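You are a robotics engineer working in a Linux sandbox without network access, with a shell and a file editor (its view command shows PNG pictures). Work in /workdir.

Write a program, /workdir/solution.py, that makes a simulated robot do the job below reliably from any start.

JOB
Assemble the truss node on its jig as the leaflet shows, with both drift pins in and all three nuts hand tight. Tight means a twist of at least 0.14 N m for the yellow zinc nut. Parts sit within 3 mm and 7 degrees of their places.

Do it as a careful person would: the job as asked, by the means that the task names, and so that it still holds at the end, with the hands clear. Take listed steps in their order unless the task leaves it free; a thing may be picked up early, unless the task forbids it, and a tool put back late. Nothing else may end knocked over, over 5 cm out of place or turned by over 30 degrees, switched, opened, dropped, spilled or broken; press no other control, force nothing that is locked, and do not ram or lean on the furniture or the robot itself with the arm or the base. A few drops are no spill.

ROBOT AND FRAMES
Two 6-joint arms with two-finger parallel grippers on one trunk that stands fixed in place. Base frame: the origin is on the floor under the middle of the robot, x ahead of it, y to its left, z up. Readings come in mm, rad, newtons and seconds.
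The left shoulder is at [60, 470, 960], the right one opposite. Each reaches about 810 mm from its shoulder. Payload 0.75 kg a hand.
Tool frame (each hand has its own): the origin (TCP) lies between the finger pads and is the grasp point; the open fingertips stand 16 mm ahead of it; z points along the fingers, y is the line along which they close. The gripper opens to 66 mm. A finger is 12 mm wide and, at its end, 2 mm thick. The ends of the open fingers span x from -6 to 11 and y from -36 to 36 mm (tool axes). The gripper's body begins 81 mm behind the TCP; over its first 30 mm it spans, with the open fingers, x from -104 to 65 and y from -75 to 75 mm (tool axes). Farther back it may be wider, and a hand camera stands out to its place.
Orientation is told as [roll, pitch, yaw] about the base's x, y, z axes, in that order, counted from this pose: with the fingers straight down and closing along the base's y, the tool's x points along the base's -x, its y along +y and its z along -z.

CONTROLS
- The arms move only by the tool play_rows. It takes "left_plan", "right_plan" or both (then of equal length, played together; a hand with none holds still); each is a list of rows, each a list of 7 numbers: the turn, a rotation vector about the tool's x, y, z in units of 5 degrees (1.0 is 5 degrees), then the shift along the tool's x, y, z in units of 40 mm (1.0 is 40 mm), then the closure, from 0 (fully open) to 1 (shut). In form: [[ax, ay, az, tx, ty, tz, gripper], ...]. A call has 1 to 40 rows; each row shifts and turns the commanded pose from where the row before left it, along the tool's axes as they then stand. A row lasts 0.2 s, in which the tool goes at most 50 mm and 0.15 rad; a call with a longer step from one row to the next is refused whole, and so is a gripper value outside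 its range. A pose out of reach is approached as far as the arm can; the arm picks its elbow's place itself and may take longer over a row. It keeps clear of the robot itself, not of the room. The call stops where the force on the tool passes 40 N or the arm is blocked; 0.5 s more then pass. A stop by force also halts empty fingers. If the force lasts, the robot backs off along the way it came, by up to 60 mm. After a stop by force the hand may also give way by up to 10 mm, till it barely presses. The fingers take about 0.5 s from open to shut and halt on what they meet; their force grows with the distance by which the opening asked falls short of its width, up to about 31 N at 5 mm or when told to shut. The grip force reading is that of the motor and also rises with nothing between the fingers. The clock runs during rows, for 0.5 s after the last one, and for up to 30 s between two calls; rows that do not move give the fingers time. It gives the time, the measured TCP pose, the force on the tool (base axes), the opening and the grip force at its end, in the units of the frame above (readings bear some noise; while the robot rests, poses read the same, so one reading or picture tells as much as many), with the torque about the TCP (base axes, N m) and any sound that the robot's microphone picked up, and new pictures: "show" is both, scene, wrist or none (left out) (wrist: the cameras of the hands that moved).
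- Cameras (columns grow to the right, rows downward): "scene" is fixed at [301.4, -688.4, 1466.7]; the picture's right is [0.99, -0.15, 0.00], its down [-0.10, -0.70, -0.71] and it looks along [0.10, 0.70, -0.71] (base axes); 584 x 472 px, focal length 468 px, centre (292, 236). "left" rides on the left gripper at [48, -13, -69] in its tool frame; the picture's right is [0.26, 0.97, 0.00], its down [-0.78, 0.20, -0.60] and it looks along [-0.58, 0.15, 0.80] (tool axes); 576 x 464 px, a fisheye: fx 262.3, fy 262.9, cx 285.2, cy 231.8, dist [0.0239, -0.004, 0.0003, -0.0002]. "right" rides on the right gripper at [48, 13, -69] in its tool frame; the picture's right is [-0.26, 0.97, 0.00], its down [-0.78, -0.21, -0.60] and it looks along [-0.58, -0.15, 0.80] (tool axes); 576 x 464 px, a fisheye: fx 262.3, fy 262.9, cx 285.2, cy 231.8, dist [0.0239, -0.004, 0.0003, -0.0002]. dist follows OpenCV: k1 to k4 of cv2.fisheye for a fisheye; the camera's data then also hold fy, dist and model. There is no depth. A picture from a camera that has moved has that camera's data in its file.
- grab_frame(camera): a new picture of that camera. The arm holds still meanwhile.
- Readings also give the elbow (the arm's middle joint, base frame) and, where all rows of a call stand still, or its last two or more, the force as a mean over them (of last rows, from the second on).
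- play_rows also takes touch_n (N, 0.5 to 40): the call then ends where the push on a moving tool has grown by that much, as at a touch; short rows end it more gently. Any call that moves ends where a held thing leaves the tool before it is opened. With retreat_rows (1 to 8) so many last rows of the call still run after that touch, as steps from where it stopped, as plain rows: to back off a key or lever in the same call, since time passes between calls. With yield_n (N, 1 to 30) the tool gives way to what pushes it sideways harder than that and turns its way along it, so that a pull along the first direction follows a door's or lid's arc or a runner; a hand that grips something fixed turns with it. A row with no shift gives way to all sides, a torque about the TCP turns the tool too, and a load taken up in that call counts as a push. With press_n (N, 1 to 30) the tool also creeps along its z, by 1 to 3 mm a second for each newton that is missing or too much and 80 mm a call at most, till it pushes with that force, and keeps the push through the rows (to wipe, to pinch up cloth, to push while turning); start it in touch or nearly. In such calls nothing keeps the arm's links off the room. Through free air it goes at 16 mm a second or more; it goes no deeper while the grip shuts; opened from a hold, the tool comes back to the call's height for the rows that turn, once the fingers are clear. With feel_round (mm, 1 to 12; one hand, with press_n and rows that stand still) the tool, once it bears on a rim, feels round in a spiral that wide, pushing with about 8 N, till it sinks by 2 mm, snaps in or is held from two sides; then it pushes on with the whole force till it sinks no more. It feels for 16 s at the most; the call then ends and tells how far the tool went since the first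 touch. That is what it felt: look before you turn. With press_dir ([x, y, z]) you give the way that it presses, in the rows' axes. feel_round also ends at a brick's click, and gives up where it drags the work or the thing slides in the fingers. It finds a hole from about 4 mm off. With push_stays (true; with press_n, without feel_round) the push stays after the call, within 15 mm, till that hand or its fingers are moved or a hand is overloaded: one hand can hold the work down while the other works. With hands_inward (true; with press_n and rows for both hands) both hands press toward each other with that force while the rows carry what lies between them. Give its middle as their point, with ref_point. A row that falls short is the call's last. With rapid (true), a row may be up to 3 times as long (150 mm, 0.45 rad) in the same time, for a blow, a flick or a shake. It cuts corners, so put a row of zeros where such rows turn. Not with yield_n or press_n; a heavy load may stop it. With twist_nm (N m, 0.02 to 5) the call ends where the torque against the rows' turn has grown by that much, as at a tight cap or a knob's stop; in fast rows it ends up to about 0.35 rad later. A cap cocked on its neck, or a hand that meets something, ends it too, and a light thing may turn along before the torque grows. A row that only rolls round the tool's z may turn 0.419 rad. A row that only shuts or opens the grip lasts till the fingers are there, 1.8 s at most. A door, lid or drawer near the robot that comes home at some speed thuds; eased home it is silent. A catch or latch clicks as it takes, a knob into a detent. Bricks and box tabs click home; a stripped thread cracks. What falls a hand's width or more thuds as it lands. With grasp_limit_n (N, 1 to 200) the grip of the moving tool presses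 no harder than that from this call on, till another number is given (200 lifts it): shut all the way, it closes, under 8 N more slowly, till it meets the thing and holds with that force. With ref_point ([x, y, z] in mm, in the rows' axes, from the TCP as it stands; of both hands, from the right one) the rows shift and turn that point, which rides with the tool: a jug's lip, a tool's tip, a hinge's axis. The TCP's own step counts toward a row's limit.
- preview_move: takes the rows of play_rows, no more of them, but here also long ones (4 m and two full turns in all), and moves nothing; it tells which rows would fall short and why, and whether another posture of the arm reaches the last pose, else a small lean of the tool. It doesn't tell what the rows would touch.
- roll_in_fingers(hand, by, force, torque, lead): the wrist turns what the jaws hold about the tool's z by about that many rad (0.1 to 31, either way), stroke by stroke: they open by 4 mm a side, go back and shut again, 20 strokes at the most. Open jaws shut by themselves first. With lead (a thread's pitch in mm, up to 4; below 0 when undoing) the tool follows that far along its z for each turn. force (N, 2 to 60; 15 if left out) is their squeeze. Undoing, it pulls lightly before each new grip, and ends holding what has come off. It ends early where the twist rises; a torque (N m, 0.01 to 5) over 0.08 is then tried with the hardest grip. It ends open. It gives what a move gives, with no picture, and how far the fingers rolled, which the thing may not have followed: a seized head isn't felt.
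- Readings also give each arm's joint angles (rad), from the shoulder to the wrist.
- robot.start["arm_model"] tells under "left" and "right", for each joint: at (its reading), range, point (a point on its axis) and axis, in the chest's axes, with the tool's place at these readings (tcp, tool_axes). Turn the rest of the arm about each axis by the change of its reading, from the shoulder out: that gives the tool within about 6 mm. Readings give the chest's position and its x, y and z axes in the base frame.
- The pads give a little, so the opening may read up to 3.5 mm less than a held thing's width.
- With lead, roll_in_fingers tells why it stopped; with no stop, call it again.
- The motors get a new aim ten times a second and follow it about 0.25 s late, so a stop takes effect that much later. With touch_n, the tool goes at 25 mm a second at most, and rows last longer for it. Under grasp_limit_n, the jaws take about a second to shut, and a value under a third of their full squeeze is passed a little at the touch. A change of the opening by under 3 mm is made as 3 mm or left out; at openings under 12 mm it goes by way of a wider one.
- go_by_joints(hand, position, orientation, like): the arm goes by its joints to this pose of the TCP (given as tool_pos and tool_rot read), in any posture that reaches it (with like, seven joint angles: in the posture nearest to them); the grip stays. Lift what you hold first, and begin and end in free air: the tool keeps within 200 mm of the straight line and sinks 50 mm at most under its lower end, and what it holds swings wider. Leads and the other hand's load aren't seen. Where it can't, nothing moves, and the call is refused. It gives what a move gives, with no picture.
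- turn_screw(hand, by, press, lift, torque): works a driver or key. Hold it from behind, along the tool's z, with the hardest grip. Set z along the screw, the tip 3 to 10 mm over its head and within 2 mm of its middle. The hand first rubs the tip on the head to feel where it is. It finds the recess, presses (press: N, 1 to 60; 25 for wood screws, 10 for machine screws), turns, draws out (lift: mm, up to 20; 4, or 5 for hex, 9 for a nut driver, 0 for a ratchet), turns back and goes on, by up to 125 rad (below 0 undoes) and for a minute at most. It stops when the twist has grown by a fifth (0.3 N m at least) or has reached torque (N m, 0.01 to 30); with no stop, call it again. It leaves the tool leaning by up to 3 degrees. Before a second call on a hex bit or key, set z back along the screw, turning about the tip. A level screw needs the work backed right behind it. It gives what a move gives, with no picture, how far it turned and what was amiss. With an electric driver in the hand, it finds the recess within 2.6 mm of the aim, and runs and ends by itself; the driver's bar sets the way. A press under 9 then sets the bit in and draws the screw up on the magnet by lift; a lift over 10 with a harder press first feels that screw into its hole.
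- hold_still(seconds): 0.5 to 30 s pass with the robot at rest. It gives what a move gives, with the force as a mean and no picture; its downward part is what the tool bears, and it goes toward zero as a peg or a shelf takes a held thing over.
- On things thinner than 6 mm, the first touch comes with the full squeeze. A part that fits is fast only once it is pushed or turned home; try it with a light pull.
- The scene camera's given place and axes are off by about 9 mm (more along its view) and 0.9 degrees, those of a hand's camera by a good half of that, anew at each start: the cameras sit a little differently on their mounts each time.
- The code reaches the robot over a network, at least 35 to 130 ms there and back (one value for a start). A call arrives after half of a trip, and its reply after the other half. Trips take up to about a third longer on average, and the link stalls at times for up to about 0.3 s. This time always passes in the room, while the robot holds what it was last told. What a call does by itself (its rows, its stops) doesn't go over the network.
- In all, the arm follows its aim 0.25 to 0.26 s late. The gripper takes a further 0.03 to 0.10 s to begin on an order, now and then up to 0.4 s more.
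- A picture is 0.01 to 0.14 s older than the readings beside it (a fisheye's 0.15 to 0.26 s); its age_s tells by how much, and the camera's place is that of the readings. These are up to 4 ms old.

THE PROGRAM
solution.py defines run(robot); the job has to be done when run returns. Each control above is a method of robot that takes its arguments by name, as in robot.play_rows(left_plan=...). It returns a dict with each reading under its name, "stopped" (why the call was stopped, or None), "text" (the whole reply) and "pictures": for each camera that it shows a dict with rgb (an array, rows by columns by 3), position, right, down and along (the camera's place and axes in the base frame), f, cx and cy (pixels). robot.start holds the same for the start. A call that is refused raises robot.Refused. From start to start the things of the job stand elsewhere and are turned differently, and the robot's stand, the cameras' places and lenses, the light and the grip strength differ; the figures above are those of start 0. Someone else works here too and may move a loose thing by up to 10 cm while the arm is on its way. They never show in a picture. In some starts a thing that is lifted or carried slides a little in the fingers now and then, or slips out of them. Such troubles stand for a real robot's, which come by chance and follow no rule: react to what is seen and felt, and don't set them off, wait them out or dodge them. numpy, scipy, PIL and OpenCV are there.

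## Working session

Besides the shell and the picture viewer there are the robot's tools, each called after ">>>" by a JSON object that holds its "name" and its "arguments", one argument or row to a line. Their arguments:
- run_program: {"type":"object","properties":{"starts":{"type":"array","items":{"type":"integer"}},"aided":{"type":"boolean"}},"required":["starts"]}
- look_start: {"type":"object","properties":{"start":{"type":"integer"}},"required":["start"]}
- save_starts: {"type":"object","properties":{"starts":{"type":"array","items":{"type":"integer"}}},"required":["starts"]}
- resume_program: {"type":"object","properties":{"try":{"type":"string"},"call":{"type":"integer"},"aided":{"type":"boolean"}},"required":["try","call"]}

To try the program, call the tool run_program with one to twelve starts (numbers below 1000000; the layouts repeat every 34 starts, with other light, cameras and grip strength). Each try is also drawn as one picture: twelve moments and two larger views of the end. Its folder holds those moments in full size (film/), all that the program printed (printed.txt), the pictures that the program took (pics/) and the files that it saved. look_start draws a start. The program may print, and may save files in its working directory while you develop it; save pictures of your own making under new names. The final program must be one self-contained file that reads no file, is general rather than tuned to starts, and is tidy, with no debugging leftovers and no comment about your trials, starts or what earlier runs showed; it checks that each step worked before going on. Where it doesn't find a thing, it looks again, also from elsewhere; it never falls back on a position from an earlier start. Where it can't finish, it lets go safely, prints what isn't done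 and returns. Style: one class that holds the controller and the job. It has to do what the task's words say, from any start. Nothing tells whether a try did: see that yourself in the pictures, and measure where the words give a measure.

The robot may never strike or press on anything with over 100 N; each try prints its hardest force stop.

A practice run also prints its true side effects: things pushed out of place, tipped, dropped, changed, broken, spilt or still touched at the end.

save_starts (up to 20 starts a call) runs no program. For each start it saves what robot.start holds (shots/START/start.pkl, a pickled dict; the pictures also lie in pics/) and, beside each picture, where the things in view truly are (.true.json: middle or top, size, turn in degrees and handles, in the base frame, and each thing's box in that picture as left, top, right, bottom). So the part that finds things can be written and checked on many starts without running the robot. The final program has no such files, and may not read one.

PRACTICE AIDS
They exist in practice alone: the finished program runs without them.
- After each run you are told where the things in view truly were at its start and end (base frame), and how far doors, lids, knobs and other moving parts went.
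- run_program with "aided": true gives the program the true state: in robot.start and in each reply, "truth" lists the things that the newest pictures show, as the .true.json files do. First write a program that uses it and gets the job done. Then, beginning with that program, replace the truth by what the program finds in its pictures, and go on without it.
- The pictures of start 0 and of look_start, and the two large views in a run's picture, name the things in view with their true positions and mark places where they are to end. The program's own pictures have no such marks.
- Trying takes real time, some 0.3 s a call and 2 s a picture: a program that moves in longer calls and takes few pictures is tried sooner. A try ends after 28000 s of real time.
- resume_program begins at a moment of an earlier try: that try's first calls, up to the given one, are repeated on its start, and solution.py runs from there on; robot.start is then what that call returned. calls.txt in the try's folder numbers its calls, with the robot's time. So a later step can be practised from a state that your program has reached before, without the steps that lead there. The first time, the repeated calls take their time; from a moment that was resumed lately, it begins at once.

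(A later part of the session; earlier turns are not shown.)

```bash
cd /workdir && ls && cat mk.sh && wc -l *.py
```

```text
arm.py
base.py
dbg.py
dev.py
geo.py
job.py
kin.py
mk.sh
montage.py
old
pics
plot.py
replay.py
runs
shots
solution.py
src
start0
things.py
tmp
vis.py
#!/bin/bash
cd /workdir
{ cat geo.py; for f in vis.py arm.py things.py job.py; do tail -n +2 $f; done; cat /dev/null "$@"; } > solution.py
python -c "import ast;ast.parse(open('solution.py').read())"
   108 arm.py
    43 base.py
    19 dbg.py
    65 dev.py
   240 geo.py
   588 job.py
    22 kin.py
    16 montage.py
    13 plot.py
    28 replay.py
  1398 solution.py
   177 things.py
   224 vis.py
  2941 total
```

```bash
cd /workdir && cat geo.py vis.py arm.py
```

```text
"""Assembles the truss node on its jig: tube strut, braces, drift pins, washers and nuts, in that order.

The jig, the parts and the fingers are fitted to the edges in the cameras' pictures. The fits of the jig and the
fingers calibrate the arms as the work goes on. Lengths are in mm, angles in rad; a pose is a 4 x 4 matrix.
"""
from itertools import combinations
from types import SimpleNamespace as Record

import cv2
import numpy as np
from scipy.linalg import block_diag
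from scipy.spatial.transform import Rotation

DEGREE = np.pi / 180


# ---------------------------------------------------------------- poses

def shift(x=0.0, y=0.0, z=0.0):
    at = np.stack(np.broadcast_arrays(x, y, z), -1)
    out = np.tile(np.eye(4), at.shape[:-1] + (1, 1))
    out[..., :3, 3] = at
    return out


def pose(at, axes):
    out = shift(*np.moveaxis(np.asarray(at, float), -1, 0))
    out[..., :3, :3] = axes
    return out


def turn_about(axis, angle):
    out, (i, j) = np.tile(np.eye(4), np.shape(angle) + (1, 1)), ((1, 2), (2, 0), (0, 1))[axis]
    out[..., i, i] = out[..., j, j] = np.cos(angle)
    out[..., j, i], out[..., i, j] = np.sin(angle), -np.sin(angle)
    return out


def rot_x(angle):
    return turn_about(0, angle)


def rot_y(angle):
    return turn_about(1, angle)


def rot_z(angle):
    return turn_about(2, angle)


def turns(count):
    """Equal steps round a full turn."""
    return np.arange(count) * 2 * np.pi / count


def inverse(frame):
    back = np.swapaxes(frame[..., :3, :3], -1, -2)
    return pose(-(back @ frame[..., :3, 3:])[..., 0], back)


def carry(frame, points):
    """Rows of points, taken from the frame (or from each of a stack of frames) to its parent."""
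    return np.asarray(points, float) @ np.swapaxes(frame[..., :3, :3], -1, -2) + frame[..., None, :3, 3]


def place_of(frame):
    return frame[..., :3, 3]


def from_twist(twist):
    """Pose from six numbers: a shift, then a rotation vector."""
    twist = np.array(twist, float)
    return pose(twist[..., :3], Rotation.from_rotvec(twist[..., 3:]).as_matrix())


def to_twist(frame):
    return np.concatenate([place_of(frame), Rotation.from_matrix(frame[..., :3, :3]).as_rotvec()], -1)


def adjoint(frame):
    """Takes a small twist from the frame's own axes to its parent's."""
    out = np.zeros((6, 6))
    out[:3, :3] = out[3:, 3:] = frame[:3, :3]
    out[:3, 3:] = np.cross(frame[:3, 3], frame[:3, :3].T).T
    return out


def spread(mm, degrees):
    """Covariance of a twist from standard deviations along and about the axes."""
    return np.diag(np.r_[np.ones(3) * mm, np.ones(3) * degrees * DEGREE] ** 2)


def length(vectors):
    return np.linalg.norm(vectors, axis=-1)


def unit(vectors):
    return vectors / np.maximum(length(vectors), 1e-12)[..., None]


def wrap(angle, period=2 * np.pi):
    return (angle + period / 2) % period - period / 2


def ramp(value, low, high):
    """0 at low, 1 at high, straight in between."""
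    return np.clip((value - low) / (high - low), 0, 1)


def heading(frame):
    return np.arctan2(frame[..., 1, 0], frame[..., 0, 0])


def lean(frame):
    """Angle between the frame's z and the vertical, whichever way up."""
    return np.arccos(np.minimum(np.abs(frame[..., 2, 2]), 1))


def levelled(frame):
    return shift(*place_of(frame)) @ rot_z(heading(frame))


# ---------------------------------------------------------------- shapes

BLUE, RED, YELLOW, ZINC, GREY, DARK, WOOD = range(7)


def grid(*axes):
    return np.stack(np.meshgrid(*axes), -1).reshape(-1, len(axes)).astype(float)


def ring(outline, z):
    return np.c_[np.asarray(outline, float), np.full(len(outline), float(z))]


def circle(radius, corners=32, centre=(0, 0)):
    return np.c_[np.cos(turns(corners)), np.sin(turns(corners))] * radius + centre


def oblong(x0, x1, y0, y1, bevel=0.0):
    if not bevel:
        return np.array([[x0, y0], [x1, y0], [x1, y1], [x0, y1]], float)
    return np.array([[x0 + bevel, y0], [x1 - bevel, y0], [x1, y0 + bevel], [x1, y1 - bevel],
                     [x1 - bevel, y1], [x0 + bevel, y1], [x0, y1 - bevel], [x0, y0 + bevel]], float)


def solid(rings, paint, step=3.0, creases=False):
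    """Convex solid through stacked rings of corners, with points along its edges to look for."""
    corners = np.array(rings, float)
    ahead = np.roll(corners, -1, axis=1)
    middle = corners.mean((0, 1))
    sides = np.cross(ahead[1:] - corners[:-1], corners[1:] - ahead[:-1])
    caps = np.cross(corners[[0, -1]] - middle, ahead[[0, -1]] - middle).sum(1)[:, None] + 0 * sides[:1]
    normals = unit(np.concatenate([caps[:1], sides, caps[1:]]))
    anchors = np.concatenate([corners[:1], corners[:-1], corners[-1:]])
    normals *= np.sign(((anchors - middle) * normals).sum(-1, keepdims=True))
    planes = np.concatenate([normals, -(normals * anchors).sum(-1, keepdims=True)], -1)
    start, end, face_a, face_b = (np.concatenate([a.reshape(-1, 3), b.reshape(-1, 3)]) for a, b in (
        (corners, corners[:-1]), (ahead, corners[1:]),
        (normals[:-1], normals[1:-1]), (normals[1:], np.roll(normals[1:-1], 1, axis=1))))
    counts = np.maximum(1, np.round(length(end - start) / step)).astype(int)
    edge = np.repeat(np.arange(len(counts)), counts)
    along = np.concatenate([(np.arange(n) + 0.5) / n for n in counts])[:, None]
    hull = Record(planes=np.vstack([planes[0, :1], planes[1:-1].reshape(-1, 4), planes[-1, :1]]),
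                  corners=corners.reshape(-1, 3), paint=paint)
    return Record(points=start[edge] + (end - start)[edge] * along, tangent=unit(end - start)[edge],
                  face_a=face_a[edge], face_b=face_b[edge], paint=np.full(len(edge), paint),
                  crease=((face_a * face_b).sum(1) < 0.8)[edge] & creases, hulls=[hull])


def prism(outline, z0, z1, paint, **options):
    return solid([ring(outline, z0), ring(outline, z1)], paint, **options)


def block(x0, x1, y0, y1, z0, z1, paint=WOOD, **options):
    return prism(oblong(x0, x1, y0, y1), z0, z1, paint, **options)


def bore(radius, z0, z1, paint, centre=(0, 0), corners=24):
    """The two rims of a hole along z."""
    rim = circle(1.0, corners)
    inward = np.tile(ring(-rim, 0), (2, 1))
    face = np.repeat([[0, 0, -1.0], [0, 0, 1.0]], corners, axis=0)
    return Record(points=np.vstack([ring(rim * radius + centre, z0), ring(rim * radius + centre, z1)]),
                  tangent=np.cross(face, inward), face_a=face, face_b=inward,
                  paint=np.full(2 * corners, paint), crease=np.ones(2 * corners, bool), hulls=[])


def join(*shapes):
    out = Record(hulls=[hull for shape in shapes for hull in shape.hulls])
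    for name in ('points', 'tangent', 'face_a', 'face_b', 'paint', 'crease'):
        setattr(out, name, np.concatenate([getattr(shape, name) for shape in shapes]))
    return out


def moved_hulls(hulls, frame):
    back = inverse(frame)
    return [Record(planes=hull.planes @ back, corners=carry(frame, hull.corners), paint=hull.paint) for hull in hulls]


def moved(shape, frame):
    turn = frame[:3, :3].T
    return Record(points=carry(frame, shape.points), tangent=shape.tangent @ turn, face_a=shape.face_a @ turn,
                  face_b=shape.face_b @ turn, paint=shape.paint, crease=shape.crease,
                  hulls=moved_hulls(shape.hulls, frame))


def distance(points, hulls):
    """About how far each point lies outside the hulls; below zero inside."""
    return np.min([(points @ hull.planes[:, :3].T + hull.planes[:, 3]).max(-1) for hull in hulls], 0)


def nearness(points, hulls, far):
    """Like distance, but quick for many points: those further off than far are all given as far."""
    flat = points.reshape(-1, 3).astype(np.float32)
    out, low, high = np.full(len(flat), far, float), flat.min(0, initial=1e9), flat.max(0, initial=-1e9)
    for hull in hulls:
        box_low, box_high = hull.corners.min(0) - far, hull.corners.max(0) + far
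        if (box_low < high).all() and (box_high > low).all():
            near = np.flatnonzero(flat[:, 2] < box_high[2])
            near = near[((flat[near] > box_low) & (flat[near] < box_high)).all(1)]
            out[near] = np.minimum(out[near], distance(flat[near], [hull]))
    return out.reshape(points.shape[:-1])


def hidden(eye, points, hulls, margin=0.0):
    """Which points lie behind one of the hulls, grown by the margin, as seen from the eye."""
    out = np.zeros(len(points), bool)
    for hull in hulls:
        height = hull.planes[:, :3] @ eye + hull.planes[:, 3] - margin
        slope = (points - eye) @ hull.planes[:, :3].T
        cut = -height / np.where(np.abs(slope) < 1e-9, 1e-9, slope)
        enter = np.maximum(np.where(slope < 0, cut, 0).max(1), 0)
        out |= enter < np.minimum(np.where(slope < 0, np.inf, cut).min(1), 1)
    return out


def thinned(points, gap):
    """One of the points from each cell of a grid."""
    return points[np.unique(np.floor(points / gap), axis=0, return_index=True)[1]]
from geo import *


# ---------------------------------------------------------------- pictures

def make_view(picture, gains=1):
    """A fisheye picture with its lens and the camera's pose as the robot gives it."""
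    axes = Rotation.from_matrix(np.array([picture['right'], picture['down'], picture['along']]).T).as_matrix()
    return Record(rgb=cv2.GaussianBlur(picture['rgb'].astype(np.float32), (0, 0), 0.7) * gains,
                  centre=np.array([picture['cx'], picture['cy']]), focal=np.array([picture['f'], picture['fy']]),
                  bend=np.r_[picture['dist'][::-1], 1], frame=pose(picture['position'], axes),
                  fingers=[], paints=None, open=None)


def project(view, points):
    """Pixels of points given in the camera's frame."""
    radius = np.maximum(np.hypot(points[..., 0], points[..., 1]), 1e-9)
    angle = np.arctan2(radius, points[..., 2])
    bent = angle * np.polyval(view.bend, np.minimum(angle, 1.6) ** 2)
    return points[..., :2] * (bent / radius)[..., None] * view.focal + view.centre


def rays(view, pixels):
    """Directions of pixels in the camera's frame."""
    flat = (np.asarray(pixels, float) - view.centre) / view.focal
    angle = bent = length(flat)[..., None]
    for _ in range(5):
        angle = bent / np.polyval(view.bend, angle ** 2)
    return np.concatenate([unit(flat) * np.sin(angle), np.cos(angle)], -1)


def sample(image, pixels):
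    pixels = np.asarray(pixels, np.float32)
    return cv2.remap(image, pixels[..., 0], pixels[..., 1], cv2.INTER_LINEAR, borderMode=cv2.BORDER_REPLICATE)


def in_picture(view, pixels, border=4):
    height, width = view.rgb.shape[:2]
    inside = ((pixels > border) & (pixels < (width - 1 - border, height - 1 - border))).all(-1)
    return inside & (length(pixels - view.centre) < 283 - border)


def paints(rgb):
    """How much each colour looks like each paint, from 0 to 1, along a new last axis."""
    logs, bright = np.log(rgb + 4), rgb.max(-1)
    red, blue = logs[..., 0] - logs[..., 1], logs[..., 2] - logs[..., 1]
    return np.stack([
        ramp(blue - red, 0.3, 0.6) * ramp(blue, 0.0, 0.12) * ramp(bright, 35, 55),
        ramp(red + 0.6 * blue, 0.2, 0.34) * ramp(bright, 40, 60),
        ramp(-blue, 0.55, 0.75) * ramp(bright, 70, 100),
        np.maximum(ramp(-blue - 0.8 * np.maximum(red, -0.15), 0.22, 0.42), ramp(-blue, 0.55, 0.7)) * ramp(bright, 25, 40),
        ramp(np.hypot(red - 0.03, blue + 0.03), 0.27, 0.15) * ramp(bright, 45, 70),
        1 - ramp(bright, 50, 85),
        ramp(np.hypot(red - 0.26, 0.7 * (blue + 0.35)), 0.22, 0.14) * ramp(bright, 45, 70)], -1)


def uncovered(view, hulls, margin):
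    """Which pixels lie within the lens's rim and show none of these hulls, given in the camera's frame."""
    height, width = view.rgb.shape[:2]
    pixels = np.stack(np.meshgrid(np.arange(1.5, width, 4), np.arange(1.5, height, 4)), -1)
    behind = hidden(np.zeros(3), 2000 * rays(view, pixels.reshape(-1, 2)), hulls, margin)
    free = in_picture(view, pixels, 3) & ~behind.reshape(pixels.shape[:2])
    return cv2.resize(free.astype(np.float32), (width, height)) > 0.9


def paint_maps(view):
    """The paints of each pixel, and which pixels count: not those of the fingers."""
    if view.paints is None:
        view.paints = paints(view.rgb)
    if view.open is None:
        view.open = uncovered(view, view.fingers, 1.0)
    return view.paints, view.open


def colours_at(view, points, paint):
    """The colours of those of the points, given in the base frame, that show this paint."""
    maps, free = paint_maps(view)
    pixels = project(view, carry(inverse(view.frame), points))
    columns, rows = pixels[in_picture(view, pixels, 20)].astype(int).T
    return view.rgb[rows, columns][free[rows, columns] & (maps[rows, columns, paint] > 0.5)]


def without(view, hulls, margin=2.0):
    """A copy of the view in which the pixels of these hulls, given in the base frame, don't count."""
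    free = paint_maps(view)[1] & uncovered(view, moved_hulls(hulls, inverse(view.frame)), margin)
    return Record(**{**vars(view), 'open': free})


# ---------------------------------------------------------------- finding things by their paint

def make_probe(inside, paint, around=np.zeros((0, 3)), around_paint=BLUE):
    """Points that should show their paint, and points round them that should not."""
    return Record(points=np.vstack([inside, around]),
                  paint=np.r_[np.broadcast_to(paint, len(inside)), np.broadcast_to(around_paint, len(around))],
                  weight=np.r_[np.full(len(inside), 1 / len(inside)), np.full(len(around), -1 / max(len(around), 1))])


def evidence(views, probe, poses):
    """How well the probe's paints show at each pose, summed over the views: 1 for each perfect match."""
    total = np.zeros(len(poses))
    for view in views:
        maps, free = paint_maps(view)
        pixels = project(view, carry(inverse(view.frame) @ poses, probe.points))
        columns, rows = (np.clip(pixels[..., i] + 0.5, 0, free.shape[1 - i] - 1).astype(int) for i in (0, 1))
        value = (maps[rows, columns, probe.paint] - 0.2 * (probe.weight > 0)) * free[rows, columns]
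        total += value @ probe.weight / 0.8
    return total


def climb(views, probe, start, doubt, random, rounds=6, count=150):
    """The pose near the start with the most evidence, and that evidence."""
    best, score = start, evidence(views, probe, start[None])[0]
    for _ in range(rounds):
        twists = random.normal(size=(count, 6)) @ np.linalg.cholesky(doubt).T
        scores = evidence(views, probe, start @ from_twist(twists))
        leaders = np.argsort(-scores)[:count // 8]
        if scores[leaders[0]] > score:
            best, score = start @ from_twist(twists[leaders[0]]), scores[leaders[0]]
        start = start @ from_twist(twists[leaders].mean(0))
        doubt = 0.25 * doubt + 0.75 * np.cov(twists[leaders].T)
    return best, score


def painted_spots(view, paint, low, high, area, count, random):
    """Points between two heights behind each patch of this paint that could be part of a thing of this area."""
    maps, free = paint_maps(view)
    _, _, stats, centres = cv2.connectedComponentsWithStats(((maps[..., paint] > 0.5) & free).astype(np.uint8))
    eye, sizes = place_of(view.frame), stats[1:, cv2.CC_STAT_AREA]
    dip = -(rays(view, centres[1:]) @ view.frame[2, :3])
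    seen = sizes * ((eye[2] - low) / np.maximum(dip, 0.1) / view.focal[0]) ** 2
    patches = np.repeat(1 + np.flatnonzero((dip > 0.3) & (sizes >= 12) & (seen > area / 12) & (seen < 4 * area)), count)
    pixels = centres[patches] + stats[patches, 2:4] * random.normal(0, 0.12, (len(patches), 2))
    directions = rays(view, pixels) @ view.frame[:3, :3].T
    return eye + directions * ((random.uniform(low, high, len(patches)) - eye[2]) / directions[:, 2])[:, None]


# ---------------------------------------------------------------- fitting things to their edges

def outline(view, shape, placed, blockers=()):
    """The shape's edge points that the camera can see, their pixels and the outward normals in the picture."""
    eye = place_of(inverse(placed))
    sight = unit(eye - shape.points)
    front_a, front_b = (sight * shape.face_a).sum(1), (sight * shape.face_b).sum(1)
    rim = (front_a > 0) != (front_b > 0)
    keep = np.flatnonzero(rim | shape.crease & (front_a > 0))
    points = carry(placed, shape.points[keep])
    pixels = project(view, points)
    seen = in_picture(view, pixels) & (points[:, 2] > 5)
    keep, points, pixels = keep[seen], points[seen], pixels[seen]
    seen = ~hidden(eye, shape.points[keep] + 0.3 * sight[keep], shape.hulls, -0.05)
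    seen &= ~hidden(np.zeros(3), points * 0.99, blockers, 0.5)
    keep, points, pixels = keep[seen], points[seen], pixels[seen]
    ahead = project(view, points + 0.1 * shape.tangent[keep] @ placed[:3, :3].T) - pixels
    normals = unit(ahead[:, ::-1] * (1, -1))
    outward = np.where(rim[keep, None] & ~shape.crease[keep, None], shape.face_a[keep] + shape.face_b[keep],
                       np.where(front_a[keep, None] > 0, shape.face_b[keep], shape.face_a[keep]))
    outside = project(view, points + 0.1 * outward @ placed[:3, :3].T) - pixels
    return keep, pixels, normals * np.sign((outside * normals).sum(1))[:, None]


def edge_scores(view, shape, keep, pixels, normals, reach):
    """How well each half-pixel step along each normal looks like that edge."""
    steps = np.arange(-2 * reach - 5, 2 * reach + 6) * 0.5
    line = pixels[:, None] + normals[:, None] * steps[:, None]
    side = normals[:, None, ::-1] * (1, -1)
    rgb = (sample(view.rgb, line + side) + sample(view.rgb, line) + sample(view.rgb, line - side)) / 3
    kinds = paints(rgb)
    own = np.take_along_axis(kinds, shape.paint[keep, None, None], 2)[..., 0]
    slope = length(rgb[:, 7:-3] - rgb[:, 3:-7])
    strength = slope / (slope + 12 + 0.1 * rgb[:, 5:-5].max(2))
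    differs = np.where(shape.crease[keep, None], 1 - 0.4 * own[:, 10:],
                       (1 - own[:, 10:]) * (1 - 0.8 * kinds[:, 10:, DARK]))
    score = strength * own[:, :-10] * differs * in_picture(view, line[:, 5:-5], 2)
    return steps[5:-5], score, slope


def find_edges(view, shape, keep, pixels, normals, reach):
    """Distance along each normal to the best matching edge, and how far to trust it."""
    steps, score, slope = edge_scores(view, shape, keep, pixels, normals, reach + 1)
    peak = (slope[:, 1:-1] >= slope[:, :-2]) & (slope[:, 1:-1] > slope[:, 2:])
    score = score[:, 1:-1] * peak
    best = (score * np.exp(-0.5 * (steps[1:-1] / (0.8 * reach)) ** 2)).argmax(1)
    rows = np.arange(len(best))
    before, at, after = (slope[rows, best + i] for i in range(3))
    offset = steps[best + 1] + 0.25 * (after - before) / np.maximum(2 * at - before - after, 1e-3)
    return np.clip(offset, -reach - 1, reach + 1), ramp(score[rows, best], 0.08, 0.45)


def edge_jacobian(view, placed, points, normals):
    """Change of each point's distance along its normal with a twist of the shape."""
    inside = carry(placed, points)
    base = project(view, inside)
    slope = np.stack([((project(view, inside + 0.01 * axis) - base) * normals).sum(1) * 100
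                      for axis in placed[:3, :3].T], 1)
    return np.c_[slope, np.cross(points, slope)]


def track(view, shape, guess, doubt, blockers=(), reaches=(12, 8, 5, 3, 2), start=None):
    """Fits the shape's pose in the camera's frame to the picture's edges, from a guess with this covariance."""
    placed, prior = guess if start is None else start, np.linalg.inv(doubt)
    fit = Record(placed=guess, doubt=doubt, count=0.0, share=0.0, seen=0)
    for reach in reaches:
        keep, pixels, normals = outline(view, shape, placed, blockers)
        if len(keep) < 6:
            break
        offset, trust = find_edges(view, shape, keep, pixels, normals, reach)
        jacobian = edge_jacobian(view, placed, shape.points[keep], normals)
        away, step = to_twist(inverse(placed) @ guess), np.zeros(6)
        for width in np.geomspace(reach, max(0.5, reach / 6), 5):
            weight = trust / (1 + ((offset - jacobian @ step) / width) ** 2) ** 2
            weight /= (width + 0.3) ** 2 * max(1, np.sqrt(weight.sum() / 25))
            after = np.linalg.inv((jacobian.T * weight) @ jacobian + prior)
            step = after @ ((jacobian.T * weight) @ offset + prior @ away)
        placed = placed @ from_twist(step)
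        count = (trust * (np.abs(offset - jacobian @ step) < 1)).sum()
        fit = Record(placed=placed, doubt=after, count=count, share=count / len(keep), seen=len(keep))
    return fit


def absorb(doubt, slope, expected, guess, fit):
    """Kalman step of a state that moves a shape's pose by this slope: its change and its new covariance."""
    gain = doubt @ slope.T @ np.linalg.inv(expected)
    after = doubt - gain @ (expected - fit.doubt) @ gain.T
    return gain @ to_twist(inverse(guess) @ fit.placed), (after + after.T) / 2
from vis import *


# ---------------------------------------------------------------- the arms

DOWN = rot_y(np.pi)
UPPER_ARM, ELBOW_OFFSET, FOREARM, HAND = 300.0, 59.5, 300.0, 199.72
ELBOW_BEND = np.arctan2(ELBOW_OFFSET, UPPER_ARM)
JOINTS_LOW = np.array([-1.2, -0.9, 0.55, -2.4, 0.15, -2.88])
JOINTS_HIGH = np.array([1.6, 1.19, 2.6, 2.4, 2.1, 2.88])
TIP = np.array([3.4, 0, 15.8])
WIDEST = 66.0
STIFFNESS = np.array([60, 57, 115, 15, 25, 2.2])
FRICTION = np.array([2.3, 15, 4.5, 2, 3, 3]) / 1000
OWN_MASS = 0.2


def forward(arm, joints):
    """The tool's pose at these joint angles (or at each row of them)."""
    waist, shoulder, elbow, roll, pitch, spin = np.moveaxis(joints, -1, 0)
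    return (shift(*arm.shoulder) @ rot_z(-arm.side * waist) @ rot_y(shoulder) @ shift(ELBOW_OFFSET, 0, UPPER_ARM)
            @ rot_y(elbow) @ shift(z=FOREARM) @ rot_z(-arm.side * roll) @ rot_y(pitch) @ rot_z(-arm.side * spin)
            @ shift(z=HAND))


def backward(arm, tool):
    """Joint angles for tool poses, elbow up; a pose out of reach gives an elbow just beyond its limit."""
    wrist = place_of(tool) - HAND * tool[..., :3, 2] - arm.shoulder
    upper = np.hypot(UPPER_ARM, ELBOW_OFFSET)
    cosine = (length(wrist) ** 2 - upper ** 2 - FOREARM ** 2) / (2 * upper * FOREARM)
    bend = np.arccos(np.clip(cosine, -1, np.cos(JOINTS_LOW[2] - ELBOW_BEND - 0.07)))
    bearing = np.arctan2(wrist[..., 1], wrist[..., 0])
    upper_pitch = (np.arctan2(length(wrist[..., :2]), wrist[..., 2])
                   - np.arctan2(FOREARM * np.sin(bend), upper + FOREARM * np.cos(bend)))
    rest = rot_y(-upper_pitch - bend) @ rot_z(-bearing) @ tool
    return np.stack([-arm.side * bearing, upper_pitch - ELBOW_BEND, bend + ELBOW_BEND,
                     -arm.side * np.arctan2(rest[..., 1, 2], rest[..., 0, 2]),
                     np.arccos(np.clip(rest[..., 2, 2], -1, 1)),
                     -arm.side * np.arctan2(rest[..., 2, 1], -rest[..., 2, 0])], -1)


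def tool_jacobian(arm, joints):
    """The tool's twist, in its own axes, for a change of each joint."""
    tools = forward(arm, joints + np.vstack([np.zeros(6), 1e-5 * np.eye(6)]))
    return to_twist(inverse(tools[0]) @ tools[1:]).T * 1e5


def sag(arm, joints, mass):
    """How far the motors' aims must lead the joints to carry this mass at the tool, and the arm's own share."""
    heights = forward(arm, joints[..., None, :] + np.vstack([np.zeros(6), 1e-5 * np.eye(6)]))[..., 2, 3]
    return (heights[..., 1:] - heights[..., :1]) * 100 * 9.81 * (mass + OWN_MASS) / STIFFNESS


def read_joints(arm, reply):
    """Joint angles from a reply, sharpened by the tool's pose, which is given more finely."""
    joints = np.delete(reply[arm.name + '_joint angles'], 2)
    axes = Rotation.from_euler('xyz', reply[arm.name + '_tool_rot']).as_matrix()
    error = to_twist(inverse(forward(arm, joints)) @ pose(reply[arm.name + '_tool_pos'], axes) @ DOWN)
    weight = np.repeat([0.01, 1], 3)
    rows = np.vstack([tool_jacobian(arm, joints) * weight[:, None], np.eye(6)])
    return joints + np.linalg.lstsq(rows, np.r_[error * weight, np.zeros(6)], rcond=None)[0]


def strain(joints):
    """Cost of a posture: it rises near the limits and near a straight elbow or wrist, and is endless beyond them."""
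    room = np.minimum(joints - JOINTS_LOW, JOINTS_HIGH - joints)
    cost = (ramp(room, np.array([0.2, 0.1, 0.3, 1.2, 0.4, 0.5]), 0) ** 2).sum(-1)
    return np.where((room > 0).all(-1), cost + 0.03 * np.abs(joints[..., 5]), np.inf)


def make_finger():
    """The finger on the tool's +y side, shut: a wedge with a round bulge at its root, and the carriage behind."""
    wedge = solid([ring([(-22.7, 6.0), (19.5, 6.0), (19.7, 27.5), (-22.7, 27.5)], -42),
                   ring([(-1.6, 0.07), (8.45, 0.07), (8.25, 1.9), (-1.6, 1.9)], TIP[2])], DARK, step=2)
    across, along = circle(1.0).T
    bulge = solid([np.c_[16.35 + 9.85 * across, 6.85 - along, -50.15 + 9.85 * along],
                   np.c_[16.35 + 11.05 * across, 25.2 + 1.2 * across - 0.35 * along, -50.15 + 11.05 * along]], DARK)
    bulge.paint = np.where(bulge.points[:, 0] > 17, DARK, BLUE)
    out = join(wedge, bulge)
    out.hulls += solid([ring(oblong(-28, 27, 8, 26), -85), ring(oblong(-23, 20, 6, 26), -42)], DARK).hulls
    return out


FINGER = make_finger()
FINGER_POINTS = np.vstack([FINGER.hulls[0].corners, thinned(FINGER.points[FINGER.points[:, 2] > -15], 5),
                           thinned(FINGER.points[FINGER.points[:, 2] <= -15], 12)])
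BODY_POINTS = np.vstack([grid((-30, 0, 35), np.linspace(-75, 75, 7), [-78]), grid((-106, -80, -55), (-42, 0, 42), [-81]),
                         grid((38, 66), (-34, 0, 34), [-60]), grid((-106, 66), (-50, 50), [-135])])


def fingers(width):
    return join(moved(FINGER, shift(y=width / 2)), moved(FINGER, shift(y=-width / 2) @ np.diag([1.0, -1, 1, 1])))


def hand_points(widths):
    """Points on the hand at this opening, or at each of these."""
    finger = FINGER_POINTS + np.multiply.outer(widths, (0, 0.5, 0))[..., None, :]
    body = np.broadcast_to(BODY_POINTS, np.shape(widths) + BODY_POINTS.shape)
    return np.concatenate([finger, finger * (1, -1, 1), body], -2)


def finger_probe(width):
    """Points on the fingers' edges, set a little inward, and points in the air round their tips."""
    shape = fingers(width)
    outward = unit(shape.face_a + shape.face_b)
    wedge = (shape.paint == DARK) & (shape.points[:, 2] > -38)
    around = (shape.points + 3 * outward)[wedge & (shape.points[:, 2] > -15)]
    return make_probe(thinned((shape.points - outward)[wedge], 4), DARK, thinned(around, 3), DARK)
```

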